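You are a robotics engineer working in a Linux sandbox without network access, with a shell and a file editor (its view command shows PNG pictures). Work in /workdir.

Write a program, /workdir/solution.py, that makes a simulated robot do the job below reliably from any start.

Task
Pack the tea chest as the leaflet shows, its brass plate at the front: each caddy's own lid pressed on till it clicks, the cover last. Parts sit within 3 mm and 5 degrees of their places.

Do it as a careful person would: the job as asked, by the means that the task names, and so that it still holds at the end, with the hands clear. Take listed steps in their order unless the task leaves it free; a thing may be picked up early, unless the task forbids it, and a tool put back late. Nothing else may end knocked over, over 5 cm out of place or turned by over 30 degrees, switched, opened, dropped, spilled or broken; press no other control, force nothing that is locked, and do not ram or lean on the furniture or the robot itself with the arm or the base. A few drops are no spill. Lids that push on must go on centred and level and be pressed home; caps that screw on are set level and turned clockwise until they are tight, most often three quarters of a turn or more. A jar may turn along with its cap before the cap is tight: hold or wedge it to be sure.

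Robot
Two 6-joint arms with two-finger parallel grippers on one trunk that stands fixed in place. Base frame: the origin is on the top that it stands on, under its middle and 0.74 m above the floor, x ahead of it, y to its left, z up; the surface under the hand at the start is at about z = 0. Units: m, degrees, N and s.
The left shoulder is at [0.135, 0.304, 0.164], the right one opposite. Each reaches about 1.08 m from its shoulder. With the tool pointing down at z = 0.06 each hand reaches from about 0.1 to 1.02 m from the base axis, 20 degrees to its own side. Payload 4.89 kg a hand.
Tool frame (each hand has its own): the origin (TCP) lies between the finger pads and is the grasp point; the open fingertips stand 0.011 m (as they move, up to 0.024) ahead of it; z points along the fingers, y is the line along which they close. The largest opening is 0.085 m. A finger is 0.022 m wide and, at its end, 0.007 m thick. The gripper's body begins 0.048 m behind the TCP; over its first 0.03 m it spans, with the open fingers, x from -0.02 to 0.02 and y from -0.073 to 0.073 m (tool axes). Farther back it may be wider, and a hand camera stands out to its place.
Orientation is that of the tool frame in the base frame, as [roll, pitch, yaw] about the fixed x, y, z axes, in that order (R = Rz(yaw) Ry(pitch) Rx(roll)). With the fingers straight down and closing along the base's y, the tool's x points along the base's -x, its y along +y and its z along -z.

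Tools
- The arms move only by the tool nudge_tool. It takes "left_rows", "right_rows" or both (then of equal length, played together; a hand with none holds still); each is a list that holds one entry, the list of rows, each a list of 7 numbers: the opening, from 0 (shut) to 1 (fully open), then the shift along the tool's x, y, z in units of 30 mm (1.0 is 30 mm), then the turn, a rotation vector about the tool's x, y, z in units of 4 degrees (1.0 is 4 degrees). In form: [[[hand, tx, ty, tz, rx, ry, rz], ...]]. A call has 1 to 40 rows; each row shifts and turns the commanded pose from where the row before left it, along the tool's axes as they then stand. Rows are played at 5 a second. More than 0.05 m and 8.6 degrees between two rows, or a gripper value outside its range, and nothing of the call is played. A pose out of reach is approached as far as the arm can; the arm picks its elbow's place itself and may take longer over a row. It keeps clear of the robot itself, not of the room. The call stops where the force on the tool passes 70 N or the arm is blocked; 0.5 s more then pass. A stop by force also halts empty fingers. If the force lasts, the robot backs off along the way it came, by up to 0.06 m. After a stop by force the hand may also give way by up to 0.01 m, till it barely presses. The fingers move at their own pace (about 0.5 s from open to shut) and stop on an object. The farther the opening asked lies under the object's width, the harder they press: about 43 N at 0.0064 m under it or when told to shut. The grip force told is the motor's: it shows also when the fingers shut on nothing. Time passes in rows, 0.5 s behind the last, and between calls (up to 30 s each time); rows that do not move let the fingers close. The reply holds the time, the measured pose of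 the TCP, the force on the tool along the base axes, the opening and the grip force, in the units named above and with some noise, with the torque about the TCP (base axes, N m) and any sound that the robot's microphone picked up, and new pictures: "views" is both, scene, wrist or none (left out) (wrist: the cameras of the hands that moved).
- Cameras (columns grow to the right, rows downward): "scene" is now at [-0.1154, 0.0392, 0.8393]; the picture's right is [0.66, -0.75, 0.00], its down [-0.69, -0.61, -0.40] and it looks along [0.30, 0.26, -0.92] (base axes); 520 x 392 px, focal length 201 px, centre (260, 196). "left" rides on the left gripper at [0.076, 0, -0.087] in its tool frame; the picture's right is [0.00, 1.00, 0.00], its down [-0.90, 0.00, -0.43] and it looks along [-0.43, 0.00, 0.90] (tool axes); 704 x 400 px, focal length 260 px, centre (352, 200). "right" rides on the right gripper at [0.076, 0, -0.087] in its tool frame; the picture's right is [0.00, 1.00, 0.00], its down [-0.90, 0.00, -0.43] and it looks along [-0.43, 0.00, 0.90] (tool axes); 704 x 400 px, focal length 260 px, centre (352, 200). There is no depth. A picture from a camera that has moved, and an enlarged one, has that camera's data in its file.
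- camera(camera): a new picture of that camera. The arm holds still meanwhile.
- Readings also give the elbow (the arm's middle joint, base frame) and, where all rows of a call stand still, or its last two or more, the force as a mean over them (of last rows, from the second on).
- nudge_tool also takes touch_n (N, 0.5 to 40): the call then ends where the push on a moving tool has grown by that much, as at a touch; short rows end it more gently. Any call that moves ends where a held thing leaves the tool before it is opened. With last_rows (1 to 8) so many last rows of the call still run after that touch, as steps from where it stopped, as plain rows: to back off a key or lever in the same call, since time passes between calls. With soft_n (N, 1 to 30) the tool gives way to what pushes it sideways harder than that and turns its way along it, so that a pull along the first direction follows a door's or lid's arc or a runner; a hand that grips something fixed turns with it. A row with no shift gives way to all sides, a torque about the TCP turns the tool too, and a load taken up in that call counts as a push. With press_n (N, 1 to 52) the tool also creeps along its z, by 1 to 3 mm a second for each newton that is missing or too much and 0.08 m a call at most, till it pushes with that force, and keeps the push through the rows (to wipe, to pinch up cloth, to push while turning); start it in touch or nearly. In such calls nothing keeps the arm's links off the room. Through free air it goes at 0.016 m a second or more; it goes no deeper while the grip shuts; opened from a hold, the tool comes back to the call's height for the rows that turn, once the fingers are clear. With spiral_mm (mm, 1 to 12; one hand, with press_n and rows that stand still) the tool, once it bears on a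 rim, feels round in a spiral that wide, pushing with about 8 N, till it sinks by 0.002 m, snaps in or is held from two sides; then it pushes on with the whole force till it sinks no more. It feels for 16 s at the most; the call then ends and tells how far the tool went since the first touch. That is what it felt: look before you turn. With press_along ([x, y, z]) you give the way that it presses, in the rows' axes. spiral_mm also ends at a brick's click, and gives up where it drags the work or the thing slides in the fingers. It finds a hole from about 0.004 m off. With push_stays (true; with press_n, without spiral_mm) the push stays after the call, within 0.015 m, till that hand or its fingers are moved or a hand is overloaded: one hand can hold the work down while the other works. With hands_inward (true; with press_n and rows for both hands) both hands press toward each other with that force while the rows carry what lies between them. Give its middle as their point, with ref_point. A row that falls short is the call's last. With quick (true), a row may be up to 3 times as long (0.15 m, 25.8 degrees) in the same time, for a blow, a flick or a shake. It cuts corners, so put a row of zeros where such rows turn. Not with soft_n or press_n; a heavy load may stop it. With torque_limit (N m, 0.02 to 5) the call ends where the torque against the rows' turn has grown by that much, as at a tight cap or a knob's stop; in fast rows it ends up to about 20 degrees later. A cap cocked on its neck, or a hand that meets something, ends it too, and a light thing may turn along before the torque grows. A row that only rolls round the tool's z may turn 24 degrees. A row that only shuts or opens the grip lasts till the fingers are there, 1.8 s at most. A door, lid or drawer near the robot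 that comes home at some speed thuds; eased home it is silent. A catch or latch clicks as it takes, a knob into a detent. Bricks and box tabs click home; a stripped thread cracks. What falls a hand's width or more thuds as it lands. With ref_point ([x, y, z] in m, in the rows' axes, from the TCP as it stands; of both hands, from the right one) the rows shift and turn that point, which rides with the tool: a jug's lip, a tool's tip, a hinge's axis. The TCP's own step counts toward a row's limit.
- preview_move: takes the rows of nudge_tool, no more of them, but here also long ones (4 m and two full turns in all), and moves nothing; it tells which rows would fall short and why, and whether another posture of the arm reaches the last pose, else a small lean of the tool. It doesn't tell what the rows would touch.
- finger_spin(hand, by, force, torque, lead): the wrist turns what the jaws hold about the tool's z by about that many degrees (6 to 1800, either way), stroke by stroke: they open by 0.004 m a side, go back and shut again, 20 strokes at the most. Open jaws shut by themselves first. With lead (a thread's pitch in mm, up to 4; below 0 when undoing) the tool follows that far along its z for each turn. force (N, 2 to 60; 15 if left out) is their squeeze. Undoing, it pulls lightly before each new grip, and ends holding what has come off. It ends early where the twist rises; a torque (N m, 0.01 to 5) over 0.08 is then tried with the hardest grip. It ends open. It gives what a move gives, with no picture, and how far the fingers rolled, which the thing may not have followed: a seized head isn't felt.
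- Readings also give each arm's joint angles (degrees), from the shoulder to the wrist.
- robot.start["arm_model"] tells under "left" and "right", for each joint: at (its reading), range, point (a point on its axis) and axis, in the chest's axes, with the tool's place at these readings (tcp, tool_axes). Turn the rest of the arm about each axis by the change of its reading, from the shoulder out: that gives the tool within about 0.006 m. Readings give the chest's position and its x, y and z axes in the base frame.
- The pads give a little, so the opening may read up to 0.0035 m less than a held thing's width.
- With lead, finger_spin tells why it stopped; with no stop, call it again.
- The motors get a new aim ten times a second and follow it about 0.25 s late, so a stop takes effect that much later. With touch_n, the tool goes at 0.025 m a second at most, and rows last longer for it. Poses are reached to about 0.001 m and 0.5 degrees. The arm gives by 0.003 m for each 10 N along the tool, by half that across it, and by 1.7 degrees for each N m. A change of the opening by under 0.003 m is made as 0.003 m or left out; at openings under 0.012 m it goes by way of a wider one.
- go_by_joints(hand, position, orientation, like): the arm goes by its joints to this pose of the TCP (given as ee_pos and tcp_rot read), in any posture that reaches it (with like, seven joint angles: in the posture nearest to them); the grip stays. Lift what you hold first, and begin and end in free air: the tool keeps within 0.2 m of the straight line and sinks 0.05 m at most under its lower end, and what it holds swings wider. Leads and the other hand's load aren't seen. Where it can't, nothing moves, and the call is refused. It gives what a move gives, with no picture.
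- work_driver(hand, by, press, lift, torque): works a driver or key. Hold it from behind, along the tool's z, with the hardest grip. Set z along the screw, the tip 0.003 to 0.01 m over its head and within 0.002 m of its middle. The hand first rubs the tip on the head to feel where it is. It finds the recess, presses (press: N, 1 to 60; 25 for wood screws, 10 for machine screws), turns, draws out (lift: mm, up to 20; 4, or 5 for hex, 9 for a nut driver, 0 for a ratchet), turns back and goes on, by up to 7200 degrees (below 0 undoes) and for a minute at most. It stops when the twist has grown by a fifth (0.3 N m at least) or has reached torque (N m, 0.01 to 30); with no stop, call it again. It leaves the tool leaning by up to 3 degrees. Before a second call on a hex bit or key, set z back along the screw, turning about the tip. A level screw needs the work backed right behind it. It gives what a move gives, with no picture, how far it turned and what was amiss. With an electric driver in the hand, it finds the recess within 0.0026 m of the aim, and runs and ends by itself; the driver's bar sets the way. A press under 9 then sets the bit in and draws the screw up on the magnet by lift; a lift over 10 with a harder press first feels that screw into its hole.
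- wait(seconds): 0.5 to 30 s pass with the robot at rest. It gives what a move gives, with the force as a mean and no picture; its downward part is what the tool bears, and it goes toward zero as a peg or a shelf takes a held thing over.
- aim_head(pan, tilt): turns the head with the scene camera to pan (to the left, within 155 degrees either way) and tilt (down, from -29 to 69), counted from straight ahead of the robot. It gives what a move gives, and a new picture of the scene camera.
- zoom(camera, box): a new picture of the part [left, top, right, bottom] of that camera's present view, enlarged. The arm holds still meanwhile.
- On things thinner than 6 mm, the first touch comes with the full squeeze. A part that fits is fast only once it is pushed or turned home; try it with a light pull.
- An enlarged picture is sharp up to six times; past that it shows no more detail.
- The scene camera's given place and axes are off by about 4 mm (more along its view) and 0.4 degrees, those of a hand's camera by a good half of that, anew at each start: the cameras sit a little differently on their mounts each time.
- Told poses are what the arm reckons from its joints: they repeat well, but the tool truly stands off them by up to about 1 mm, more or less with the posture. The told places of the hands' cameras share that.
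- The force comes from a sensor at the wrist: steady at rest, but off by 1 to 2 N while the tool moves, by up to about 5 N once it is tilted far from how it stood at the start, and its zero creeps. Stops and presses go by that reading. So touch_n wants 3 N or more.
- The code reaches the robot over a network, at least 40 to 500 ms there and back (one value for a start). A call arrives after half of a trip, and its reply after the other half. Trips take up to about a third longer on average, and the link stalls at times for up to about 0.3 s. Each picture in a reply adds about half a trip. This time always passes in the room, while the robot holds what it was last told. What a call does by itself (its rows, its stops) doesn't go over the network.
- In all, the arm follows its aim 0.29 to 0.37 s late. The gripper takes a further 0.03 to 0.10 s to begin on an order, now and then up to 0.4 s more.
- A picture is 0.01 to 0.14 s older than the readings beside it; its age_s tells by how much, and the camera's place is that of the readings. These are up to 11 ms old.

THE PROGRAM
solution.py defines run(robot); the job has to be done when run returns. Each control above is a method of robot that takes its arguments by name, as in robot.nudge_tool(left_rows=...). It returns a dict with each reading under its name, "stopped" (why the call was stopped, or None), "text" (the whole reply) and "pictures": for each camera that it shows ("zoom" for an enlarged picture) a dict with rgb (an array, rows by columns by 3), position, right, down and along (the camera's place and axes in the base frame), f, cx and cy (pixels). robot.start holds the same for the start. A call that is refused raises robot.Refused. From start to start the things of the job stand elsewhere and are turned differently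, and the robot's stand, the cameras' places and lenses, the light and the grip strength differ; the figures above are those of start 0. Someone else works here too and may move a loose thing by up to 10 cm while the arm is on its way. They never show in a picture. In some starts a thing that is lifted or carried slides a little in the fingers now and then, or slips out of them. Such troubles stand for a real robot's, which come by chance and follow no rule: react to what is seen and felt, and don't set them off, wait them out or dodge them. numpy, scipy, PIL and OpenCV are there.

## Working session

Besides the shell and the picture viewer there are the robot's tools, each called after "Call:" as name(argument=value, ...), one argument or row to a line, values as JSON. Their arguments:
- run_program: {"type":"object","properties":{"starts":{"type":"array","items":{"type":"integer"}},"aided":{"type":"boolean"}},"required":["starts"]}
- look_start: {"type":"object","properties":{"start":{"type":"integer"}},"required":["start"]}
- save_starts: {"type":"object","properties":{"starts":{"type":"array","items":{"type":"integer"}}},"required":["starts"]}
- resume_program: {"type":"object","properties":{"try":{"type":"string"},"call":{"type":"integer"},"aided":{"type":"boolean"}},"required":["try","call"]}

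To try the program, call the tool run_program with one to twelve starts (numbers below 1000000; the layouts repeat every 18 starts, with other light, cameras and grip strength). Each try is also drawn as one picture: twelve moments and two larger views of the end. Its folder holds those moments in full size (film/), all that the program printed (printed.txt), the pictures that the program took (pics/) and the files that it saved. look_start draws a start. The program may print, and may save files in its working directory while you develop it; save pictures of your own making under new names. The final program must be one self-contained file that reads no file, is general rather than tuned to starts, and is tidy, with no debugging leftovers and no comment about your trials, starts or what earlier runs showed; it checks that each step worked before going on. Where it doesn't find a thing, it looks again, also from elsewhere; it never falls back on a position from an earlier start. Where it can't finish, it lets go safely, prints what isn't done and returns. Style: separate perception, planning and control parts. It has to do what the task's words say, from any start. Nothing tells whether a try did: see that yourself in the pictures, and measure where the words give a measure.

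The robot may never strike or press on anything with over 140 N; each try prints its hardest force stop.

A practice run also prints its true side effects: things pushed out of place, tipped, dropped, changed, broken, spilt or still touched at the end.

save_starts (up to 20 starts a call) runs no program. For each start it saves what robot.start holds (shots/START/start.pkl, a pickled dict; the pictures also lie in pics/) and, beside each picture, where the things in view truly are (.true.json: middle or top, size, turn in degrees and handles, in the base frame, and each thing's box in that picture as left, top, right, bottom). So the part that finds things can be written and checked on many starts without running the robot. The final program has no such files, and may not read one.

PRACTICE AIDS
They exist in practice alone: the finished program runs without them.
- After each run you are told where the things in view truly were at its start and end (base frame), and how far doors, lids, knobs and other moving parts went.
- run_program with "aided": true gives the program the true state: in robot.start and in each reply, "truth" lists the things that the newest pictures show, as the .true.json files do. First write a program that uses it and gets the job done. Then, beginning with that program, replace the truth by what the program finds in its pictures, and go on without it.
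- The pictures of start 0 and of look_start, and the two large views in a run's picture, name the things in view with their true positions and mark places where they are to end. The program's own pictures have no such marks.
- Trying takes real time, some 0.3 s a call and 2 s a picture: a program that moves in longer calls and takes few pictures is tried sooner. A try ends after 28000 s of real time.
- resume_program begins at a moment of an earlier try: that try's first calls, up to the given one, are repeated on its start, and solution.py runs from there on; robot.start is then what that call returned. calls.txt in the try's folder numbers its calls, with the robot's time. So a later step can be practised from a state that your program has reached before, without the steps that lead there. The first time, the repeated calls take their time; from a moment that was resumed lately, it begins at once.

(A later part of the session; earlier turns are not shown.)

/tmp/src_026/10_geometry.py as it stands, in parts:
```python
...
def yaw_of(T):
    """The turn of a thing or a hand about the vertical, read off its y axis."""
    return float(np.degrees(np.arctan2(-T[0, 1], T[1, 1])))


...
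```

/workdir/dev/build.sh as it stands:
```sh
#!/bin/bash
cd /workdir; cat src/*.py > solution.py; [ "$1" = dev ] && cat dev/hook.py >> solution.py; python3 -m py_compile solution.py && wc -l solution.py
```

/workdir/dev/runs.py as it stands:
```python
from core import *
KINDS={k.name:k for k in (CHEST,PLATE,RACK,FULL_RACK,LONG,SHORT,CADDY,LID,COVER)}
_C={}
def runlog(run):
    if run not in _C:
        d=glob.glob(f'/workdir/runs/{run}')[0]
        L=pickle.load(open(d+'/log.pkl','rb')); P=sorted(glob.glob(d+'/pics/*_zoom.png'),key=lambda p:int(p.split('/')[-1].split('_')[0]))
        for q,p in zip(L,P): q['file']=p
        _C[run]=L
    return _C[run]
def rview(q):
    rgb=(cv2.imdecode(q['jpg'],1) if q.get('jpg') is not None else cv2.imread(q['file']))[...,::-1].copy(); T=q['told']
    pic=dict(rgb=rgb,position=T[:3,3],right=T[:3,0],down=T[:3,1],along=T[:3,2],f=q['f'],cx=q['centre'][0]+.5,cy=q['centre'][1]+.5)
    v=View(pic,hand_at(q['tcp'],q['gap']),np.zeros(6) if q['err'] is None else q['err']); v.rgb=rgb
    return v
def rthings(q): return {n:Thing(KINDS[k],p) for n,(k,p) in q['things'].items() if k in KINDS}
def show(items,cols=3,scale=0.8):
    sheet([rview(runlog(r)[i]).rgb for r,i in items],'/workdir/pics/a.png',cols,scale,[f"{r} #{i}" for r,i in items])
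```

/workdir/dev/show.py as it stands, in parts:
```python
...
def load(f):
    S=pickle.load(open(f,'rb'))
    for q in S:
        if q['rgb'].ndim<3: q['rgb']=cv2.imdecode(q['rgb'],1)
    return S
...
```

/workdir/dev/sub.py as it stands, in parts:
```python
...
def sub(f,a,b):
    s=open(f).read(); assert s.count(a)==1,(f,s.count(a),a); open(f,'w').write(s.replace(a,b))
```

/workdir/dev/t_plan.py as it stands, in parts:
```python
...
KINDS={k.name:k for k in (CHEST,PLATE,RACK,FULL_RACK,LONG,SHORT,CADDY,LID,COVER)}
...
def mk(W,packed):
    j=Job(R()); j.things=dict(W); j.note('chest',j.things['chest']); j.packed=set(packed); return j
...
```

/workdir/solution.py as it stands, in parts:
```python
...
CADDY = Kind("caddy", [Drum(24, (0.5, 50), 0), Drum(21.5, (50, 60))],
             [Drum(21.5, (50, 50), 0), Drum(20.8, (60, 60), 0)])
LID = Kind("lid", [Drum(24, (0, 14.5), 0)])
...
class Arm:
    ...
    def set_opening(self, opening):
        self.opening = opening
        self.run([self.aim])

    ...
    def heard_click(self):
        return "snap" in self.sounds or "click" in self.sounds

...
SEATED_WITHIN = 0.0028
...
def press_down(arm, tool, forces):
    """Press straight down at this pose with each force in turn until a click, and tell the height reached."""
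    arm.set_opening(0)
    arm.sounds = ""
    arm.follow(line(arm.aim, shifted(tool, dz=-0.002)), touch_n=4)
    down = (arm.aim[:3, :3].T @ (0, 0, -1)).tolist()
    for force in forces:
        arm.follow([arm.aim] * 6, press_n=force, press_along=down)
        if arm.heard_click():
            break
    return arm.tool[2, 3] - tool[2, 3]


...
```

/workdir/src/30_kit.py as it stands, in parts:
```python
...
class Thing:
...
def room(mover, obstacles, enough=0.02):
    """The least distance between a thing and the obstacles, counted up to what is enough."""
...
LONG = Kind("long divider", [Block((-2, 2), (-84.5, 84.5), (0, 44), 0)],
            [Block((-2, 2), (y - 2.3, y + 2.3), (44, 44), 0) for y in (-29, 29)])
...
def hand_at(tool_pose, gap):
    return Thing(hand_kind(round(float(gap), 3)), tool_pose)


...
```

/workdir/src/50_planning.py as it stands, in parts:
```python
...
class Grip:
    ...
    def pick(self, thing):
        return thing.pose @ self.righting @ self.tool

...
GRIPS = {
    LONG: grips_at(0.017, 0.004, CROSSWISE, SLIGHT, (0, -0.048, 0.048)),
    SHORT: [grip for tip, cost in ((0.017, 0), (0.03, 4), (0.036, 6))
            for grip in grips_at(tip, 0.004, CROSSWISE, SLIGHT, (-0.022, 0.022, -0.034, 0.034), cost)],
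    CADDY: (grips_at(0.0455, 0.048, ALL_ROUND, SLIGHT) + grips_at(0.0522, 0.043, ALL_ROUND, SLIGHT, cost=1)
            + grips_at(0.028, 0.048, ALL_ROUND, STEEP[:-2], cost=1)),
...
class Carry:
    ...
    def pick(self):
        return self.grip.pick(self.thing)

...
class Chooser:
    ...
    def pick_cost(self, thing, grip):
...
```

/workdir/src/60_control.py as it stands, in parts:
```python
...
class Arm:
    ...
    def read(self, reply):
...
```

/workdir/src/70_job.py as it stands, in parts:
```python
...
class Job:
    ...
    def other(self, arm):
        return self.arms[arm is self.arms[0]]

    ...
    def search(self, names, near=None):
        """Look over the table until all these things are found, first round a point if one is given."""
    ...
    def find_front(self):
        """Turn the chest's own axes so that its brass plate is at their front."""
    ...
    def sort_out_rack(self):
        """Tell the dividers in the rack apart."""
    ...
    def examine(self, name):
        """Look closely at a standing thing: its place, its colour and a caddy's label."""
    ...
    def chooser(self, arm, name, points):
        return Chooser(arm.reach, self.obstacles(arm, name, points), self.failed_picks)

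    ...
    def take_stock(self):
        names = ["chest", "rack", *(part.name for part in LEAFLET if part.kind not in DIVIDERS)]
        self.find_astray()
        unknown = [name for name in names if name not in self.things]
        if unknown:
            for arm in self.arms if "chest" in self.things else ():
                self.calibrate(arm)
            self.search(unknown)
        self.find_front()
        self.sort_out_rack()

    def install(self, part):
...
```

```bash
cd /workdir; awk '/install green lid/{f=1} /install cover/{f=0} f' runs/060_start1014/log.txt | grep -v "picture#\|preview\|fit#\|\] examine\|\] grasp\|bring_over\|check_seated\|\] plan\|\] miss_from" | cut -c1-165 | sed 's/stopped stopped in row 1 (.* hand): the force on the tool changed by as much as was asked; the commanded pose now l/touch/; s/  */ /g' | head -120
```

```text
[423 677s] install green lid
[427 681s] -> left pick (396.0,-340.1,23.7 y-0.0 t0.0) drop (313.8,42.1,81.5 y44.5 t0.0) w 0.048 open 0.064 righting 0 green caddy
[431 688s] at (396.5,-340.0,68.8 y0.2 t0.2) aim [ 396. -339.7 68.7] F [ 0.2 -0.5 0. ] 6
[432 691s] at (396.4,-339.9,24.0 y0.2 t0.2) aim [ 396. -339.7 23.7] F [ 0.5 -0.2 0.2] 6
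[433 693s] gap 0.048
[437 698s] set_down 
[439 702s] at (314.1,43.1,100.4 y44.4 t0.1) aim [313.6 42.9 99.9] F [ 0.4 -0.5 -0.2]
[440 704s] at (313.9,43.1,92.2 y44.4 t0.1) aim [313.6 42.9 91.9] F [-0.1 -0.5 -0.2]
[441 705s] at (313.8,43.4,91.3 y44.4 t0.1) aim [313.6 42.9 90.7] F [-0.1 -0.5 -0.1]
[442 707s] at (313.6,43.3,90.0 y44.4 t0.1) aim [313.6 42.9 89.5] F [-0.1 -0.4 -0.3]
[443 708s] at (313.8,43.3,89.0 y44.4 t0.1) aim [313.6 42.9 88.3] F [-0. -0.5 -0.2]
[444 710s] at (313.8,43.2,83.5 y44.4 t0.1) aim [313.6 42.9 82.9] F [ 0. -0.4 -0.1] 5
[445 711s] at (313.9,43.1,83.3 y44.4 t0.1) aim [313.6 42.9 81.5] F [-0.3 -0.1 2.8]
[446 713s] at (314.0,43.0,83.1 y44.4 t0.1) aim [313.6 42.9 79.5] F [-1.2 0.7 8.2]
[449 717s] => set_down 1.2
[449 717s] press_home green lid
[454 722s] touchi heard None gap 0.0 0.0852
[454 722s] at (313.4,42.0,98.0 y44.4 t0.1) aim [312.9 42.1 94. ] F [-0.2 -0.5 1.5] 4
[455 725s] stopped None heard snap gap 0.0 0.0852
[455 725s] at (313.4,41.7,96.8 y44.4 t0.1) aim [313.4 42. 98. ] F [-2.2 1. 12.2] 15 [0.0017453283658983088, 1.2240642527361345e-16, 0.9999984769132879]
[456 727s] at (312.9,42.2,136.7 y44.4 t0.1) aim [313.3 41.6 141.8] F [ 0. -0.3 -0.4]
[459 729s] => miss_from_seat 0.6
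[459 729s] install red lid
[463 732s] -> left pick (372.3,-176.4,23.7 y-0.0 t0.0) drop (313.7,-17.0,81.7 y44.5 t0.0) w 0.048 open 0.064 righting 0 red caddy
[467 740s] at (372.0,-176.5,68.9 y-0.0 t0.1) aim [ 372.2 -176.1 68.7] F [ 0. -0.4 0.4] 6
[468 742s] at (372.0,-176.3,23.4 y-0.0 t0.1) aim [ 372.2 -176.1 23.7] F [ 0.1 -0.5 0. ] 6
[469 744s] gap 0.0475
[473 748s] set_down 
[475 752s] at (313.1,-16.2,100.0 y44.3 t0.0) aim [312.9 -16.1 99.5] F [ 0.4 -0.6 -0.1]
[476 754s] at (313.2,-16.3,91.4 y44.3 t0.0) aim [312.9 -16.1 91.5] F [-0. -0.8 -0.2]
[477 755s] at (313.4,-16.5,90.3 y44.3 t0.0) aim [312.9 -16.1 90.3] F [ 0.1 -0.5 -0.2]
[478 757s] at (313.2,-16.3,88.9 y44.3 t0.0) aim [312.9 -16.1 89.1] F [ 0.1 -0.3 -0.1]
[479 758s] at (313.1,-16.2,88.0 y44.3 t0.0) aim [312.9 -16.1 87.9] F [ 0.2 -0.7 -0.1]
[480 760s] at (313.3,-16.2,82.9 y44.3 t0.0) aim [312.9 -16.1 82.5] F [ 0.3 -0.5 0.1] 5
[481 762s] at (313.4,-16.3,82.6 y44.3 t0.0) aim [312.9 -16.1 80.9] F [-0.3 0. 4.7]
[484 765s] => set_down 1.1
[484 765s] press_home red lid
[489 771s] touchi heard snap gap 0.0 0.0852
[489 771s] at (313.1,-17.2,98.1 y44.3 t0.0) aim [312.8 -16.6 94.2] F [ 0.3 -0.4 1.1] 4
[490 774s] at (313.3,-17.2,97.9 y44.3 t0.3) aim [313.1 -17.2 98.1] F [-1.2 -0.2 13.4] 15 [-6.162975822039155e-33, 1.2246467991473532e-16, 1.0]
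[491 775s] at (312.8,-16.2,136.6 y44.3 t0.0) aim [313.1 -17. 142.9] F [-0. -0.5 -0.5]
[494 778s] => miss_from_seat 0.8
[494 778s] install yellow lid
[498 781s] -> left pick (411.8,-100.8,23.7 y-0.0 t0.0) drop (314.3,-73.6,81.5 y-46.0 t0.0) w 0.048 open 0.064 righting 0 yellow caddy
[502 788s] at (412.0,-100.5,68.8 y0.1 t0.2) aim [ 411.8 -100.4 68.7] F [ 0.4 -0.7 0.1] 6
[503 791s] at (412.2,-100.9,23.9 y0.1 t0.2) aim [ 411.8 -100.4 23.7] F [ 0.2 -0.9 -0.3] 6
[504 793s] gap 0.048
[508 797s] set_down 
[510 801s] at (314.7,-72.6,100.1 y-45.9 t0.2) aim [314.6 -72.7 99.9] F [ 0.2 -0.8 -0.4]
[511 802s] at (314.5,-72.9,92.2 y-45.9 t0.2) aim [314.6 -72.7 91.9] F [ 0.4 -0.6 -0. ]
[512 804s] at (314.9,-72.8,91.0 y-45.9 t0.2) aim [314.6 -72.7 90.7] F [ 0.5 -0.6 0. ]
[513 806s] at (314.8,-72.8,89.8 y-45.9 t0.2) aim [314.6 -72.7 89.5] F [ 0.5 -0.5 -0. ]
[514 807s] at (314.8,-72.8,89.1 y-45.9 t0.2) aim [314.6 -72.7 88.3] F [ 0.2 -0.6 -0.1]
[515 809s] stopped stopped in row 3 (left hand): the force on the tool changed by as much as was asked; the commanded pose now li heard None gap 0.048 0.0852
[515 809s] at (314.9,-72.9,83.5 y-45.9 t0.2) aim [314.6 -72.7 82.9] F [ 0.2 -0.5 0.5] 5
[516 810s] at (315.1,-73.0,83.4 y-45.9 t0.2) aim [314.6 -72.7 81.5] F [-0.2 0. 4.7]
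[519 815s] at (314.0,-72.7,127.9 y-45.9 t0.2) aim [314.6 -72.7 127.9] F [ 0.3 -0.5 -0.4]
[519 815s] => set_down 1.5
[519 815s] press_home yellow lid
[524 821s] touchi heard None gap 0.0 0.0852
[524 821s] at (315.5,-73.2,98.1 y-45.9 t0.4) aim [315. -73.1 94.1] F [ 0.2 -0.9 1.1] 4
[525 823s] at (316.0,-73.5,97.8 y-46.0 t0.2) aim [315.5 -73.2 98.1] F [-0.6 1.3 13.5] 15 [-0.006981260297961553, -1.222980050563649e-16, 0.999975630705395]
[526 825s] stopped None heard snap gap 0.0 0.0852
[526 825s] at (316.1,-73.9,96.6 y-46.0 t0.2) aim [316. -73.5 97.8] F [-1.2 2. 22.6] 25 [-0.006981260297961553, -1.222980050563649e-16, 0.999975630705395]
[527 827s] at (315.5,-73.2,130.8 y-46.0 t0.3) aim [316. -74.1 141.6] F [ 0.1 -0.5 -0.6]
[530 831s] => miss_from_seat 0.8
[530 831s] install blue lid
[534 834s] -> left pick (444.1,-254.9,23.7 y45.0 t0.0) drop (257.3,42.6,81.5 y44.5 t0.0) w 0.048 open 0.064 righting 0 blue caddy
[538 843s] at (443.4,-255.3,69.1 y44.9 t0.1) aim [ 443.6 -255. 68.7] F [ 0.4 -0.7 -0.2] 6
[539 845s] at (443.5,-255.2,23.6 y44.9 t0.1) aim [ 443.6 -255. 23.7] F [ 0. -0.5 0.2] 6
[540 847s] gap 0.0475
[544 852s] set_down 
[546 856s] at (255.5,42.1,99.4 y44.4 t0.1) aim [254.9 42.4 99.7] F [ 0.3 -0.5 -0.1]
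[547 857s] at (255.4,42.4,91.5 y44.4 t0.1) aim [254.9 42.4 91.7] F [ 0.2 -0.8 -0.3]
[548 859s] at (255.4,42.1,90.5 y44.4 t0.1) aim [254.9 42.4 90.5] F [ 0.1 -0.8 -0.2]
[549 860s] at (255.4,42.3,89.4 y44.4 t0.1) aim [254.9 42.4 89.3] F [ 0.1 -0.6 0.1]
[550 862s] at (255.4,42.3,88.4 y44.4 t0.1) aim [254.9 42.4 88.1] F [ 0.2 -0.4 0. ]
[551 864s] stopped stopped in row 3 (left hand): the force on the tool changed by as much as was asked; the commanded pose now li heard None gap 0.0475 0.0852
[551 864s] at (255.6,42.1,83.0 y44.4 t0.1) aim [254.9 42.4 82.7] F [ 0.2 -0.4 0.8] 5
[552 865s] at (255.2,42.2,82.9 y44.4 t0.1) aim [254.9 42.4 81. ] F [ 1.3 -0.2 5.2]
[555 870s] at (254.8,42.4,127.6 y44.4 t0.1) aim [254.9 42.4 127.4] F [ 0. -0.5 -0.3]
[555 870s] => set_down 1.2
[555 870s] press_home blue lid
[560 876s] touchi heard None gap 0.0 0.0852
[560 876s] at (255.6,42.5,98.0 y44.4 t0.4) aim [255.9 42.5 94. ] F [ 0.4 -0.6 1.1] 4
[561 878s] at (256.4,41.8,97.6 y44.4 t0.2) aim [255.6 42.5 98. ] F [-1.5 1.5 14.3] 15 [-0.003490651415223732, -0.005235931932136363, 0.9999801999887297]
[562 880s] stopped None heard snap gap 0.0 0.0852
[562 880s] at (256.6,41.7,96.4 y44.4 t0.1) aim [256.4 41.8 97.6] F [-1.5 2.4 22.7] 25 [-0.003490651415223732, -0.005235931932136363, 0.9999801999887297]
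[563 882s] at (256.6,42.9,132.0 y44.4 t0.1) aim [256.7 41.6 141.4] F [-0.1 -0.2 -0.3]
[566 884s] => miss_from_seat 0.5
[566 884s] install white lid
[570 888s] -> left pick (446.4,-180.6,23.7 y-0.0 t0.0) drop (256.3,-16.3,81.6 y44.5 t0.0) w 0.048 open 0.064 righting 0 white caddy
[574 895s] at (446.8,-180.5,68.9 y0.0 t0.2) aim [ 446.6 -180.7 68.7] F [-0.2 -0.6 -0.2] 6
[575 898s] at (446.1,-180.5,23.5 y0.0 t0.2) aim [ 446.6 -180.7 23.7] F [ 0.1 -0.7 0.3] 6
[576 900s] gap 0.048
[580 904s] set_down 
[582 908s] at (254.1,-16.0,99.7 y44.7 t0.3) aim [255. -15.4 99.4] F [ 0. -0.6 -0.2]
[583 909s] at (254.4,-15.9,91.6 y44.7 t0.3) aim [255. -15.4 91.4] F [ 0.2 -0.5 -0.1]
[584 911s] at (254.7,-16.1,91.1 y44.7 t0.4) aim [255. -15.4 90.2] F [-0.2 -0.2 2.5]
[585 912s] at (254.3,-15.3,91.4 y44.6 t0.4) aim [254.3 -14.7 90.2] F [ 0.7 -1.3 2.6]
[586 914s] at (255.1,-15.4,91.3 y44.7 t0.4) aim [255.7 -14.7 90.2] F [-0.1 -0.3 3.3]
[587 915s] at (254.4,-16.2,90.9 y44.7 t0.4) aim [254.3 -16.1 90.2] F [1.4 0. 2.2]
[588 917s] at (255.2,-16.4,90.0 y44.7 t0.2) aim [255.7 -16.1 90.2] F [-0.1 -0.2 0.6]
[589 918s] at (255.2,-16.4,89.1 y44.7 t0.3) aim [255.7 -16.1 89. ] F [ 0.2 -0.2 0.2]
[590 920s] at (255.1,-16.4,87.9 y44.7 t0.3) aim [255.7 -16.1 87.8] F [ 0.1 -0.3 0.1]
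[591 922s] at (255.6,-16.3,82.9 y44.7 t0.2) aim [255.7 -16.1 82.4] F [ 0.3 -0.2 1.1] 5
[592 923s] at (255.7,-16.4,82.7 y44.7 t0.2) aim [255.7 -16.1 80.9] F [0.1 0.5 5. ]
[595 927s] => set_down 1.3
[595 927s] press_home white lid
[600 933s] touchi heard None gap 0.0 0.0852
[600 933s] at (255.6,-17.0,98.1 y44.7 t0.2) aim [255.5 -16.2 94.1] F [-0.1 0.1 1.4] 4
[601 935s] at (255.6,-17.4,97.7 y44.7 t0.4) aim [255.6 -17. 98.1] F [-0. 1.6 13.3] 15 [0.001745328365898309, 0.0034906460986588493, 0.9999923845803573]
[602 937s] stopped None heard snap gap 0.0 0.0852
[602 937s] at (255.8,-17.1,96.4 y44.7 t0.5) aim [255.6 -17.4 97.7] F [-1.5 1.7 23.2] 25 [0.001745328365898309, 0.0034906460986588493, 0.9999923845803573]
[603 939s] at (255.3,-16.8,131.9 y44.7 t0.2) aim [255.5 -16.9 141.4] F [-0.5 -0.3 -0.2]
[606 941s] => miss_from_seat 1.4
[606 941s] install black lid
[610 944s] -> left pick (422.9,-20.2,23.7 y-0.0 t0.0) drop (255.3,-74.0,81.6 y44.5 t0.0) w 0.048 open 0.064 righting 0 black caddy
[614 952s] at (422.7,-20.0,69.0 y-0.3 t0.1) aim [423.1 -20.1 68.7] F [ 0. -0.4 -0.1] 6
[615 954s] at (422.9,-20.3,23.2 y-0.3 t0.1) aim [423.1 -20.1 23.7] F [ 0. -0.2 0.3] 6
```

```bash
cd /workdir; cat > dev/t_press.py <<'E'
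import re,glob,sys
for d in sorted(glob.glob('/workdir/runs/0[4-9]*')):
    try: L=open(d+'/log.txt').read().split('\n')
    except: continue
    out=[]
    for i,l in enumerate(L):
        m=re.search(r'press_home (\w+) lid',l)
        if not m: continue
        seq=[];snap=''
        for k in L[i+1:i+40]:
            if 'check_seated' in k or 'SETBACK' in k: break
            if 'heard snap' in k: snap='*'
            a=re.search(r'at \(([-\d.]+),([-\d.]+),([-\d.]+) y.* t([\d.]+)\).*F \[.* ([-\d.]+) *\] (\d+)',k)
            if a: seq.append((float(a[3]),float(a[5]),int(a[6]),snap,float(a[4]))); snap=''
        if seq: out.append((m[1],seq))
    for c,seq in out:
        drop=seq[0][0]-seq[-1][0]
        if seq[0][3] or drop<0.9 or '-a' in sys.argv: print(d[-14:],c,' '.join(f"{z}/{f}@{n}{s}" for z,f,n,s,t in seq),'tilt',seq[0][4],f"drop {drop:.1f}")
    print(len(out),end=' ',file=sys.stderr)
E
python3 dev/t_press.py | cut -c1-160 | tail -50
```

```text
ns/040_start76 green 98.2/0.0@4* 98.0/0.0@15 tilt 0.1 drop 0.2
ns/040_start81 green 97.0/4.0@4* 96.6/3.0@15 tilt 0.1 drop 0.4
ns/047_start99 red 97.7/2.0@4* 96.9/1.0@15 tilt 0.2 drop 0.8
s/049_start114 red 97.9/1.0@4* 97.8/2.0@15 tilt 0.1 drop 0.1
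/060_start1014 red 98.1/1.1@4* 97.9/13.4@15 tilt 0.0 drop 0.2
/060_start1014 black 98.0/1.4@4* 97.8/13.8@15 tilt 0.0 drop 0.26 6 6 6 6 6 0 6 0 6 6 6 0 0 0 0 0 0 0 0 0 0 0 0 6 6 6 6 6 6 0 6 6 6 6 6 6 6 6 6 6 6 6 6 6 6 0 6 6 6 6 0 6 6 6 0 0 0 6 6 6 6 6 6 6 6 0 0 0 0 0 0 0 0 0 0 6 6 6 6 6 6 6 6 6 6 6 6 6 6 6 
```

```bash
cd /workdir; python3 dev/t_press.py -a 2>/dev/null > /tmp/p.txt; python3 - <<'E'
import re,collections,numpy as np
D=collections.defaultdict(list); first=[]
for l in open('/tmp/p.txt'):
    s=re.findall(r'([\d.]+)/[-\d.]+@(\d+)(\*?)',l); t=float(l.split('tilt')[1].split()[0])
    for a,b in zip(s,s[1:]): D[(int(b[1]),b[2],t>3)].append(float(a[0])-float(b[0]))
    if t<3: first.append((float(s[0][0]),float(s[-1][0])))
for k in sorted(D): print(k,len(D[k]),np.round(np.percentile(D[k],[0,5,50,95,100]),2))
print(np.percentile(first,[0,5,50,95,100],axis=0))
E
grep -l "heard snap gap 0.04" runs/0[45]*/log.txt | head; grep -n "sounds\|heard_click" src/*.py dev/hook*.py | cut -c1-150
```

```text
(15, '', False) 268 [0.1 0.2 0.4 0.6 0.8]
(15, '', True) 23 [0.1 0.3 0.5 0.7 0.8]
(15, '*', False) 63 [1.1 1.2 1.4 1.6 1.9]
(15, '*', True) 12 [1.3 1.3 1.5 1.6 1.6]
(25, '', False) 60 [0.  0.1 0.3 0.6 0.6]
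(25, '', True) 3 [0.1  0.11 0.2  0.29 0.3 ]
(25, '*', False) 202 [0.6 0.9 1.1 1.4 1.5]
(25, '*', True) 20 [0.8  0.99 1.2  1.5  1.6 ]
(35, '*', False) 60 [0.7  0.79 1.   1.3  1.4 ]
(35, '*', True) 3 [0.9  0.91 1.   1.09 1.1 ]
[[97.  95.8]
 [97.7 96.2]
 [98.2 96.7]
 [98.6 97.1]
 [99.  98. ]]
src/60_control.py:20:        self.sounds = ""
src/60_control.py:32:        self.sounds += str(reply.get("heard") or "")
src/60_control.py:157:    def heard_click(self):
src/60_control.py:158:        return "snap" in self.sounds or "click" in self.sounds
src/60_control.py:276:    arm.sounds = ""
src/60_control.py:281:        if arm.heard_click():
src/70_job.py:521:        arm.sounds = ""
src/70_job.py:547:                if move.arm.heard_click() or (kind is not LID and height < SEATED_WITHIN) or kind is CADDY:
src/70_job.py:585:                    if arm.heard_click() if part.kind is LID else height < SEATED_WITHIN:
```

```bash
cd /workdir; sed -n 1,48p runs/060_start1019/log.txt | grep -v preview | cut -c1-175
```

```text
[0 0s] search 
[5 8s]  picture#0 left (199.6,200.3,359.4 y-0.0 t0.1) f428
[8 13s]  picture#1 left (340.4,200.2,359.8 y-0.0 t0.0) f428
[13 23s]  picture#2 right (200.3,-199.8,361.4 y0.2 t0.3) f428
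[16 28s]  picture#3 right (340.3,-200.5,360.7 y0.2 t0.1) f428
[21 37s]  picture#4 left (199.8,620.0,359.6 y0.1 t0.2) f428
[24 42s]  picture#5 left (339.7,619.6,359.4 y0.1 t0.3) f428
[27 48s]  picture#6 left (322.1,39.7,154.5 y0.2 t0.1) f575
[30 53s]  picture#7 left (331.3,55.2,154.4 y-60.3 t0.1) f362
[33 58s]  picture#8 left (332.4,25.3,154.2 y60.2 t0.2) f360
[36 64s]  picture#9 left (256.6,-50.6,150.3 y0.2 t0.2) f620
[39 68s]  picture#10 left (283.0,275.2,157.1 y0.2 t0.0) f620
[39 68s] install long divider
[39 68s] examine long divider
[42 72s]  picture#11 left (320.9,270.9,159.7 y0.2 t0.0) f620
[42 72s]   fit#11 refit long divider 0.79 (337.9,270.8,4.0 y0.1 t0.0) moved[-0.1 -0.2  0. ] 
[42 72s] plan long divider chest  
[43 72s]   -> left pick (337.9,270.8,44.9 y-89.9 t0.0) drop (337.6,35.7,48.9 y-89.9 t0.0) w 0.004 open 0.02  righting 0 chest
[43 72s] grasp long divider
[45 77s]  picture#12 left (338.3,270.1,105.7 y-90.1 t0.2) f362
[45 77s]   fit#12 refit long divider 0.92 (337.8,270.3,4.0 y0.0 t0.0) moved[-0.1 -0.5  0. ] 
[47 81s]       at (337.9,270.2,90.1 y-90.1 t0.2) aim [337.8 270.3  89.9] F [-0.3 -0.3  0.2] 6
[48 83s]    stopped stopped in row 2 (left hand): the force on the tool changed by as much as was asked; the commanded pose now li heard None gap 0.0197 0.0853
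[48 83s]       at (338.3,270.1,69.1 y-90.1 t0.2) aim [337.8 270.3  44.9] F [-0.5 -0.3  1.3] 6
[48 83s] mislay long divider
[50 87s]       at (338.0,270.4,114.2 y-90.1 t0.3) aim [338.4 269.9 114.1] F [-0.3 -0.1  0.1]
[50 87s] SETBACK grasp the left arm stopped: stopped in row 2 (left hand): the force on the tool changed by as much as was asked; the commanded pose now lies on the row's line
[50 87s] SETBACK install the left arm stopped: stopped in row 2 (left hand): the force on the tool changed by as much as was asked; the commanded pose now lies on the row's li
[51 88s] install long divider
[51 88s] locate long divider   
[54 92s]  picture#13 left (308.4,270.3,265.2 y0.0 t0.3) f428
[57 97s]  picture#14 left (323.9,295.4,265.2 y-60.0 t0.2) f428
[60 102s]  picture#15 left (323.5,245.0,265.4 y60.0 t0.2) f428
[60 102s]   ANYHOW long divider 0.2 round [338. 270.  26.] s0.71 at [337.9 270.7  25.9] tilt 0 
[63 124s]  picture#16 left (320.7,270.6,159.5 y0.3 t0.1) f620
[66 128s]  picture#17 left (329.3,285.7,159.1 y-59.9 t0.2) f511
[69 134s]  picture#18 left (328.4,255.7,159.7 y59.9 t0.1) f512
[69 134s]   ANYHOW long divider 0.05 round [338. 271.  26.] s0.71 at [337.6 270.8  26.4] tilt 0 
[72 155s]  picture#19 left (324.9,258.1,159.9 y45.2 t0.1) f587
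[75 159s]  picture#20 left (320.5,274.7,160.4 y-15.1 t0.3) f620
[78 166s]  picture#21 left (350.4,258.6,160.1 y135.3 t0.2) f589
[78 166s]   ANYHOW long divider 0.05 round [338. 271.  26.] s0.75 at [337.7 270.8  26.2] tilt 0 
[78 166s] examine long divider
[81 185s]  picture#22 left (319.7,271.0,159.8 y-0.0 t0.4) f620
[81 185s]   fit#22 refit long divider 0.80 (338.0,270.8,4.2 y0.1 t0.0) moved[ 0.3 -0.  -0. ] 
[81 185s] plan long divider chest  
[82 185s]   -> left pick (338.1,222.8,45.1 y-89.9 t0.0) drop (337.7,-12.3,48.9 y-89.9 t0.0) w 0.004 open 0.02  righting 0 chest
[82 185s] grasp long divider
```

```bash
cd /workdir/dev; cat > t_x.py <<'E'
from runs import *
L=runlog('060_start1019')
for i in (10,12,22,30,-3):
    W=rthings(L[i]); print(i,W['cover'].place*1000,round(yaw_of(W['cover'].pose),1))
show([('060_start1019',i) for i in (11,12,23)],3,0.8)
E
python3 t_x.py; grep -n "\-> left pick" ../runs/060_start1019/log.txt | head -3 | cut -c1-170; sed -n '/^def hand_at/,/^$/p;/^def fingertip_reach/,/^$/p;/^def hand_kind/,/^$/p' ../src/30_kit.py; grep -n "FINGER" -A6 ../src/30_kit.py | head -40
```

```text
10 [428.38 288.96   0.  ] 0.8
12 [428.38 288.96   0.  ] 0.8
22 [428.38 288.96   0.  ] 0.8
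30 [428.38 288.96   0.  ] 0.8
-3 [426.92 285.52   0.  ] 1.3
18:[43 72s]   -> left pick (337.9,270.8,44.9 y-89.9 t0.0) drop (337.6,35.7,48.9 y-89.9 t0.0) w 0.004 open 0.02  righting 0 chest
47:[82 185s]   -> left pick (338.1,222.8,45.1 y-89.9 t0.0) drop (337.7,-12.3,48.9 y-89.9 t0.0) w 0.004 open 0.02  righting 0 chest
90:[119 249s]   -> left pick (297.8,293.0,44.9 y-89.9 t0.0) drop (315.8,63.6,48.6 y0.1 t0.0) w 0.004 open 0.02  righting 0 chest
def fingertip_reach(gap):
    """How far the fingertips stand ahead of the TCP at an opening."""
    return np.sqrt(0.057 ** 2 - (gap / 2 - 0.005) ** 2) - 0.033

def hand_kind(gap):
    """The gripper and its camera in the tool's axes, at an opening."""
    inner, tip = gap / 2 / MM, fingertip_reach(gap) / MM
    solids = [Block((-38, 38), (-45, 45), (-150, -60)), Block((-20, 20), (-45, 45), (-78, -48)),
              Block((38, 100), (-25, 25), (-125, -97))]
    for s in (-1, 1):
        solids += [Block((-11, 11), (s * inner, s * (inner + 7.5)), (tip - 38, tip)),
                   Block((-7.5, 7.5), (s * inner, s * (inner + 13.5)), (tip - 38, tip - 4)),
                   Block((-14, 14), (s * inner, s * (inner + 30)), (tip - 58, tip - 38)),
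                   Block((-20, 20), (s * min(inner, 20), s * 73), (-78, tip - 58))]
    return Kind("hand", solids)

def hand_at(tool_pose, gap):
    return Thing(hand_kind(round(float(gap), 3)), tool_pose)
```

View /workdir/pics/a.png

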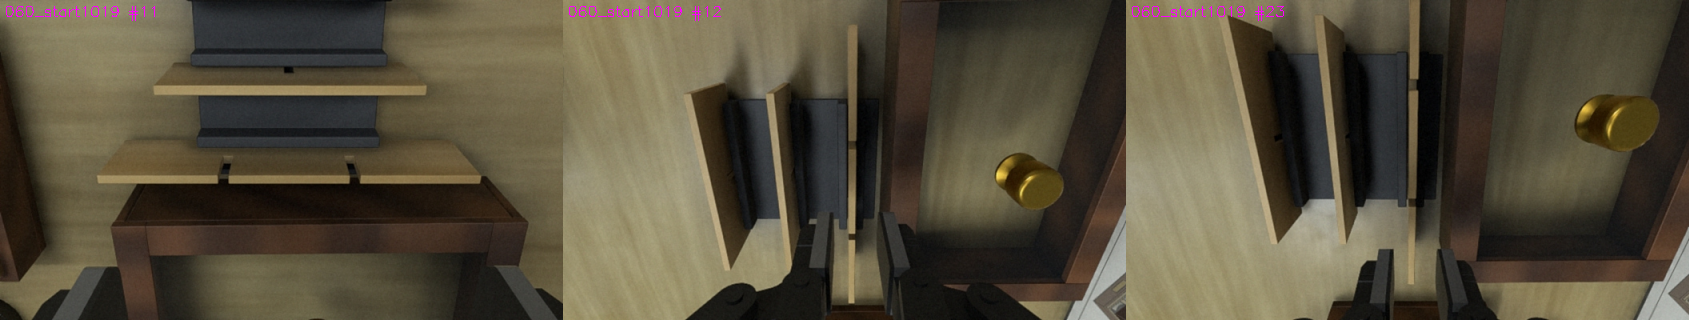

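```bash
cd /workdir/dev; cat > t_x.py <<'E'
exec(open('t_plan.py').read().split("if __name__")[0])
L=pickle.load(open('/workdir/runs/060_start1019/log.pkl','rb'))
W={k:Thing(KINDS[a],b) for k,(a,b) in L[12]['things'].items() if a in KINDS}
j=mk(W,set()); th=W['long divider']; c=j.chooser(j.arms[0],'long divider',[th.middle])
for g in sorted(GRIPS[LONG],key=lambda g:c.pick_cost(th,g))[:6]:
    h=hand_at(g.pick(th),g.opening)
    print(g.opening,g.pick(th)[:3,3]*1000,round(c.pick_cost(th,g),2),[round(room(h,[W[n]])*1000,1) for n in ('cover','rack','first short divider')], round(room(W['cover'],[h])*1000,1))
E
python3 t_x.py; sed -n '/^def room/,/^$/p;/^def distance_to/,/^$/p' ../src/20_shapes.py; grep -n "^COVER" -A6 ../src/30_kit.py;  sed -n '/^def fit(/,/^def /p' ../src/40_perception.py
```

```text
0.02 [337.93 270.8   44.92] 4.26 [np.float64(1.1), np.float64(3.5), np.float64(11.1)] 1.1
0.02 [337.93 270.8   44.92] 4.26 [np.float64(1.1), np.float64(3.5), np.float64(11.1)] 1.1
0.009000000000000001 [337.93 270.8   44.92] 4.35 [np.float64(6.6), np.float64(2.9), np.float64(11.5)] 6.6
0.009000000000000001 [337.93 270.8   44.92] 4.35 [np.float64(6.6), np.float64(2.9), np.float64(11.5)] 6.6
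0.009000000000000001 [338.01 218.65  46.47] 4.47 [np.float64(6.8), np.float64(5.8), np.float64(12.5)] 6.9
0.009000000000000001 [338.01 218.65  46.47] 4.47 [np.float64(6.8), np.float64(5.8), np.float64(12.5)] 6.9
106:COVER = Kind("cover",
107-             frame((61, 90), (66, 95), (0, 51)) + frame((50, 79), (66, 95), (47, 51))
108-             + [Drum(10.6, (60, 72.5), 0)],
109-             [Block((-66, 66), (-95, 95), (0, 51), -1)] + frame((50, 79), (66, 95), (51, 51), 0))
110-ROUND, DIVIDERS = (CADDY, LID), (LONG, SHORT)
111-
112-
def fit(views, thing, loose, others=(), pivot=None):
    """The thing moved so that its outline lies on the pictures' edges, or None if out of sight.

    It moves along and about the axes of the pivot (its own, if none is given).
    """
    pivot = thing.pose if pivot is None else pivot
    in_pivot, free = inv(pivot) @ thing.pose, np.flatnonzero(loose)

    def moved(amounts):
        return pivot @ twist(np.eye(6)[:, free] @ amounts * loose) @ in_pivot

    def outlines_at(amounts, reach):
        outlines = [Outline(view, thing.at(moved(amounts)), others, reach) for view in views]
        return [outline for outline in outlines if len(outline.points) >= 12]

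    def offsets_at(amounts):
        return np.concatenate([outline.offsets(moved(amounts)) for outline in outlines])

    extent = max(norm(apply(in_pivot, solid.corners()), axis=1).max() for solid in thing.kind.solids)
    outlines = outlines_at(np.zeros(len(free)), 2.5 * np.hypot(loose[:3].max(), extent * loose[3:].max()))
    if not outlines:
        return None
    amounts = best_overlay(outlines, np.column_stack([offsets_at(step / 10) * 10 for step in np.eye(len(free))]))
    for reach in (1.0 * MM, 0.5 * MM):
        outlines = outlines_at(amounts, reach)
        if not outlines:
            return None
        offsets, weights = np.hstack([outline.nearest_edges() for outline in outlines])
        amounts = least_squares(lambda a: np.r_[damped(weights * (offsets_at(a) - offsets)), 0.5 * a], amounts).x
    leeway = 0.8 + 0.4 * MM / np.concatenate([outline.pixel_size for outline in outlines])
    agreeing = weights * (np.abs(offsets_at(amounts) - offsets) < leeway)
    return replace(thing, pose=moved(amounts), support=float(agreeing.mean()))


def best_of(fitted):
```

```bash
cd /workdir/dev; cat > e22.py <<'E'
from sub import *
sub(C,'''        self.sounds = ""
        self.posture''','''        self.clicks = 0         # heard while it moved
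        self.posture''')
sub(C,'''        self.sounds += str(reply.get("heard") or "")''','''        self.clicks += any(sound in str(reply.get("heard")) for sound in ("snap", "click"))''')
sub(C,'''    def heard_click(self):
        return "snap" in self.sounds or "click" in self.sounds

''','')
sub(C,'''    """Press straight down at this pose with each force in turn until a click, and tell the height reached."""
    arm.set_opening(0)
    arm.sounds = ""
''','''    """Press straight down at this pose with each force in turn until a click, and tell the height reached.

    A click at the first touch doesn't end it: a mere tap can set one off and yet leave a lid standing proud.
    """
    arm.set_opening(0)
''')
sub(C,'''    down = (arm.aim[:3, :3].T @ (0, 0, -1)).tolist()
''','''    down, clicks = (arm.aim[:3, :3].T @ (0, 0, -1)).tolist(), arm.clicks
''')
sub(C,'''        if arm.heard_click():
''','''        if arm.clicks > clicks:
''')
sub(J,'''        arm.sounds = ""
''','''        arm.clicks = self.other(arm).clicks = 0
''')
sub(J,'''                if move.arm.heard_click() or (kind is not LID and height < SEATED_WITHIN) or kind is CADDY:''',
'''                if kind is CADDY or (kind is not LID and height < SEATED_WITHIN):''')
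sub(J,'''                    if arm.heard_click() if part.kind is LID else height < SEATED_WITHIN:''',
'''                    if arm.clicks + self.other(arm).clicks if part.kind is LID else height < SEATED_WITHIN:''')
sub(J,'''        self.find_front()
        self.sort_out_rack()''','''        self.find_front()
        self.examine("cover")       # it may stand within a finger's width of the dividers
        self.sort_out_rack()''')
E
python3 e22.py; cd ..; grep -n "def press_home" -A20 src/70_job.py | sed -n 8,16p; cp dev/hook.py /tmp/hook.py; cat > dev/hook_tap.py <<'E'


_pd = press_down
def press_down(arm, tool, forces):
    # harder first tap, to bring about early clicks
    follow = arm.follow
    def f(poses, **k):
        if 'touch_n' in k: k['touch_n'] = 9
        return follow(poses, **k)
    arm.follow = f
    try: return _pd(arm, tool, forces)
    finally: del arm.follow
E
dev/build.sh dev; tail -5 solution.py | cut -c1-150
```

```text
581-                lift = 0.02 if part.kind is LID else 0.035
582-                if arm.can_work_at(tool) and arm.try_to_fly(shifted(tool, dz=lift), tool[2, 3] + lift):
583-                    height = press_down(arm, tool, (15, 25, 35, 45, 52) if part.kind is LID else (10,))
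584-                    arm.get_clear(backed_off(arm.aim, APPROACH))
585-                    if arm.clicks + self.other(arm).clicks if part.kind is LID else height < SEATED_WITHIN:
586-                        self.home.add(part.name)
587-                        return
588-                    self.unpack(part)
589-                    raise Setback("it did not go home")
2715 solution.py
    except Exception: _log(_tb.format_exc()); print(_tb.format_exc()[-200:])
    finally:
        _pk.dump(_SHOTS, open('log.pkl', 'wb'))
        _log({k: [round(x) for x in v] for k, v in _T.items()}); _log('END', sorted(_S['job'].home), f"real {_time.time()-t0:.0f} cpu {_time.process_t
        print(len(_S['job'].home), 'done', f"real {_time.time()-t0:.0f} cpu {_time.process_time():.0f} sim {_S['t']:.0f} calls {_S['n']} pics {_S['pic
```

```bash
cd /workdir; cat > dev/hook_tap.py <<'E'


_pd = press_down; _NP = [0]
def press_down(arm, tool, forces):
    follow = arm.follow; _NP[0] += 1
    def f(poses, **k):
        if 'touch_n' in k: k['touch_n'] = {3: 7, 4: 10, 5: 14}.get(_NP[0], 4)
        return follow(poses, **k)
    arm.follow = f
    try: return _pd(arm, tool, forces)
    finally: del arm.follow
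E
cat dev/hook_tap.py >> solution.py; python3 -c "import solution"
```

```text
(no output)
```

Call:
run_program(
  starts=[1014,1019,76,114],
  aided=false,
)

```text
start 1014: the program ran to its end; ended at 1154 s after 744 calls; force stops 0; side effects: none; picture: runs/061_start1014/film.png
truly, at the start (base frame, m): long divider middle [0.287, 0.22, 0.026], turned -90.0 degrees; short divider middle [0.247, 0.22, 0.026], turned -90.0 degrees; short divider middle [0.207, 0.22, 0.026], turned -90.0 degrees; green tea caddy middle [0.29, -0.244, 0.03], turned -85.0 degrees; red tea caddy middle [0.067, -0.197, 0.03], turned -17.0 degrees; yellow tea caddy middle [0.281, -0.16, 0.03], turned -80.0 degrees; blue tea caddy middle [0.115, -0.113, 0.03], turned -102.0 degrees; white tea caddy middle [0.198, -0.363, 0.03], turned -65.0 degrees; black tea caddy middle [0.167, -0.228, 0.03], turned -115.0 degrees; chest cover middle [0.374, 0.201, 0.037], turned -90.0 degrees; green caddy lid middle [0.396, -0.34, 0.008], turned -120.0 degrees; red caddy lid middle [0.372, -0.176, 0.008], turned -83.0 degrees; yellow caddy lid middle [0.412, -0.1, 0.008], turned -90.0 degrees; blue caddy lid middle [0.444, -0.254, 0.008], turned -64.0 degrees; white caddy lid middle [0.447, -0.18, 0.008], turned -90.0 degrees; black caddy lid middle [0.423, -0.02, 0.008], turned 164.0 degrees
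truly, at the end (base frame, m): long divider middle [0.285, -0.016, 0.03], turned -90.0 degrees; short divider middle [0.286, 0.013, 0.03], turned 179.0 degrees; short divider middle [0.285, -0.045, 0.03], turned 179.0 degrees; green tea caddy middle [0.316, 0.04, 0.038], turned -91.0 degrees; red tea caddy middle [0.315, -0.017, 0.038], turned -90.0 degrees; yellow tea caddy middle [0.315, -0.075, 0.038], turned -90.0 degrees; blue tea caddy middle [0.258, 0.041, 0.038], turned -90.0 degrees; white tea caddy middle [0.257, -0.017, 0.038], turned -90.0 degrees; black tea caddy middle [0.257, -0.074, 0.038], turned -91.0 degrees; chest cover middle [0.285, -0.016, 0.071], turned -90.0 degrees; green caddy lid middle [0.316, 0.04, 0.067], turned -77.0 degrees; red caddy lid middle [0.315, -0.017, 0.066], turned -38.0 degrees; yellow caddy lid middle [0.315, -0.075, 0.066], turned -46.0 degrees; blue caddy lid middle [0.258, 0.041, 0.066], turned -65.0 degrees; white caddy lid middle [0.257, -0.017, 0.066], turned -46.0 degrees; black caddy lid middle [0.257, -0.074, 0.066], turned -152.0 degrees
first short divider: the left arm stopped: stopped in row 2 (left hand): the held thing left the tool; the commanded pose is now the measured one
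green caddy: the green caddy was not where it had been
The tea chest is packed.
16 done real 1094 cpu 81 sim 1154 calls 744 pics 111

start 1019: the program ran to its end; ended at 1041 s after 627 calls; force stops 0; side effects: none; picture: runs/061_start1019/film.png
truly, at the start (base frame, m): long divider middle [0.337, 0.27, 0.026], turned -90.0 degrees; short divider middle [0.297, 0.27, 0.026], turned -90.0 degrees; short divider middle [0.257, 0.27, 0.026], turned -90.0 degrees; green tea caddy middle [0.332, -0.205, 0.03], turned -180.0 degrees; red tea caddy middle [0.143, -0.246, 0.03], turned -75.0 degrees; yellow tea caddy middle [0.34, -0.12, 0.03], turned -88.0 degrees; blue tea caddy middle [0.176, -0.071, 0.03], turned -70.0 degrees; white tea caddy middle [0.245, -0.295, 0.03], turned -102.0 degrees; black tea caddy middle [0.197, -0.15, 0.03], turned -66.0 degrees; chest cover middle [0.424, 0.285, 0.037], turned -89.0 degrees; green caddy lid middle [0.422, -0.302, 0.008], turned 176.0 degrees; red caddy lid middle [0.409, -0.129, 0.008], turned -99.0 degrees; yellow caddy lid middle [0.459, -0.039, 0.008], turned -83.0 degrees; blue caddy lid middle [0.441, -0.228, 0.008], turned -94.0 degrees; white caddy lid middle [0.478, -0.157, 0.008], turned 178.0 degrees; black caddy lid middle [0.461, 0.08, 0.008], turned -101.0 degrees
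truly, at the end (base frame, m): long divider middle [0.337, 0.036, 0.03], turned -89.0 degrees; short divider middle [0.337, 0.065, 0.03], turned 0.0 degrees; short divider middle [0.338, 0.007, 0.03], turned 1.0 degrees; green tea caddy middle [0.366, 0.093, 0.038], turned -88.0 degrees; red tea caddy middle [0.367, 0.036, 0.038], turned -90.0 degrees; yellow tea caddy middle [0.367, -0.022, 0.038], turned -89.0 degrees; blue tea caddy middle [0.308, 0.093, 0.038], turned -90.0 degrees; white tea caddy middle [0.309, 0.034, 0.038], turned -89.0 degrees; black tea caddy middle [0.31, -0.023, 0.038], turned -89.0 degrees; chest cover middle [0.337, 0.035, 0.071], turned -89.0 degrees; green caddy lid middle [0.366, 0.093, 0.066], turned 87.0 degrees; red caddy lid middle [0.367, 0.036, 0.066], turned -53.0 degrees; yellow caddy lid middle [0.367, -0.022, 0.066], turned -127.0 degrees; blue caddy lid middle [0.308, 0.093, 0.066], turned -140.0 degrees; white caddy lid middle [0.309, 0.034, 0.066], turned 134.0 degrees; black caddy lid middle [0.31, -0.023, 0.066], turned -145.0 degrees
The tea chest is packed.
16 done real 948 cpu 32 sim 1041 calls 627 pics 86

start 76: the program ran to its end; ended at 1028 s after 875 calls; force stops 0; side effects: none; picture: runs/061_start76/film.png
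truly, at the start (base frame, m): long divider middle [0.287, 0.22, 0.026], turned -90.0 degrees; short divider middle [0.247, 0.22, 0.026], turned -90.0 degrees; short divider middle [0.207, 0.22, 0.026], turned -90.0 degrees; green tea caddy middle [0.285, -0.24, 0.03], turned -86.0 degrees; yellow tea caddy middle [0.285, -0.168, 0.03], turned -99.0 degrees; blue tea caddy middle [0.135, -0.069, 0.03], turned -78.0 degrees; white tea caddy middle [0.273, -0.34, 0.03], turned -104.0 degrees; black tea caddy middle [0.2, -0.18, 0.03], turned -121.0 degrees; chest cover middle [0.4, 0.222, 0.037], turned -92.0 degrees; green caddy lid middle [0.456, -0.308, 0.008], turned -89.0 degrees; red caddy lid middle [0.366, -0.166, 0.008], turned -91.0 degrees; yellow caddy lid middle [0.436, -0.112, 0.008], turned -81.0 degrees; blue caddy lid middle [0.373, -0.271, 0.008], turned -87.0 degrees; white caddy lid middle [0.435, -0.183, 0.008], turned -99.0 degrees; black caddy lid middle [0.413, -0.015, 0.008], turned -71.0 degrees; leaflet middle [0.593, -0.465, 0.133], turned -90.0 degrees
truly, at the end (base frame, m): long divider middle [0.285, -0.016, 0.03], turned -90.0 degrees; short divider middle [0.285, 0.013, 0.03], turned 180.0 degrees; short divider middle [0.285, -0.045, 0.03], turned -180.0 degrees; green tea caddy middle [0.315, 0.041, 0.038], turned -90.0 degrees; red tea caddy middle [0.315, -0.015, 0.038], turned -91.0 degrees; yellow tea caddy middle [0.315, -0.074, 0.038], turned -89.0 degrees; blue tea caddy middle [0.257, 0.042, 0.038], turned -89.0 degrees; white tea caddy middle [0.258, -0.017, 0.038], turned -90.0 degrees; black tea caddy middle [0.257, -0.075, 0.038], turned -90.0 degrees; chest cover middle [0.285, -0.016, 0.071], turned -90.0 degrees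; green caddy lid middle [0.315, 0.041, 0.066], turned -134.0 degrees; red caddy lid middle [0.315, -0.015, 0.066], turned -91.0 degrees; yellow caddy lid middle [0.315, -0.074, 0.066], turned -81.0 degrees; blue caddy lid middle [0.257, 0.042, 0.066], turned -41.0 degrees; white caddy lid middle [0.258, -0.017, 0.066], turned -55.0 degrees; black caddy lid middle [0.257, -0.075, 0.066], turned -26.0 degrees
red lid: the fingers did not close on it
red lid: it caught on a rim
red lid: it caught on a rim
The tea chest is packed.
16 done real 1069 cpu 85 sim 1028 calls 875 pics 111

start 114: the program ran to its end; ended at 973 s after 724 calls; force stops 0; side effects: none; picture: runs/061_start114/film.png
truly, at the start (base frame, m): long divider middle [0.287, 0.22, 0.026], turned -90.0 degrees; short divider middle [0.247, 0.22, 0.026], turned -90.0 degrees; short divider middle [0.207, 0.22, 0.026], turned -90.0 degrees; green tea caddy middle [0.29, -0.244, 0.03], turned -85.0 degrees; red tea caddy middle [0.067, -0.197, 0.03], turned -17.0 degrees; yellow tea caddy middle [0.281, -0.16, 0.03], turned -80.0 degrees; blue tea caddy middle [0.115, -0.113, 0.03], turned -102.0 degrees; white tea caddy middle [0.198, -0.363, 0.03], turned -65.0 degrees; black tea caddy middle [0.167, -0.228, 0.03], turned -115.0 degrees; chest cover middle [0.374, 0.201, 0.037], turned -90.0 degrees; green caddy lid middle [0.396, -0.34, 0.008], turned -120.0 degrees; red caddy lid middle [0.372, -0.176, 0.008], turned -83.0 degrees; yellow caddy lid middle [0.412, -0.1, 0.008], turned -90.0 degrees; blue caddy lid middle [0.444, -0.254, 0.008], turned -64.0 degrees; white caddy lid middle [0.447, -0.18, 0.008], turned -90.0 degrees; black caddy lid middle [0.423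, -0.02, 0.008], turned 164.0 degrees
truly, at the end (base frame, m): long divider middle [0.286, -0.014, 0.03], turned 90.0 degrees; short divider middle [0.286, 0.015, 0.03], turned 180.0 degrees; short divider middle [0.286, -0.043, 0.03], turned 180.0 degrees; green tea caddy middle [0.316, 0.043, 0.038], turned -90.0 degrees; red tea caddy middle [0.316, -0.015, 0.038], turned -90.0 degrees; yellow tea caddy middle [0.315, -0.073, 0.038], turned -91.0 degrees; blue tea caddy middle [0.258, 0.044, 0.038], turned -90.0 degrees; white tea caddy middle [0.257, -0.015, 0.038], turned -90.0 degrees; chest cover middle [0.286, -0.014, 0.071], turned -90.0 degrees; green caddy lid middle [0.316, 0.043, 0.066], turned -76.0 degrees; red caddy lid middle [0.316, -0.015, 0.066], turned -38.0 degrees; yellow caddy lid middle [0.315, -0.073, 0.066], turned -45.0 degrees; blue caddy lid middle [0.258, 0.044, 0.066], turned -24.0 degrees; white caddy lid middle [0.257, -0.015, 0.066], turned -45.0 degrees; black caddy lid middle [0.257, -0.073, 0.066], turned -152.0 degrees; tea chest middle [0.286, -0.014, 0.021], turned -90.0 degrees
blue lid: the fingers did not close on it
The tea chest is packed.
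16 done real 925 cpu 51 sim 973 calls 724 pics 103
```

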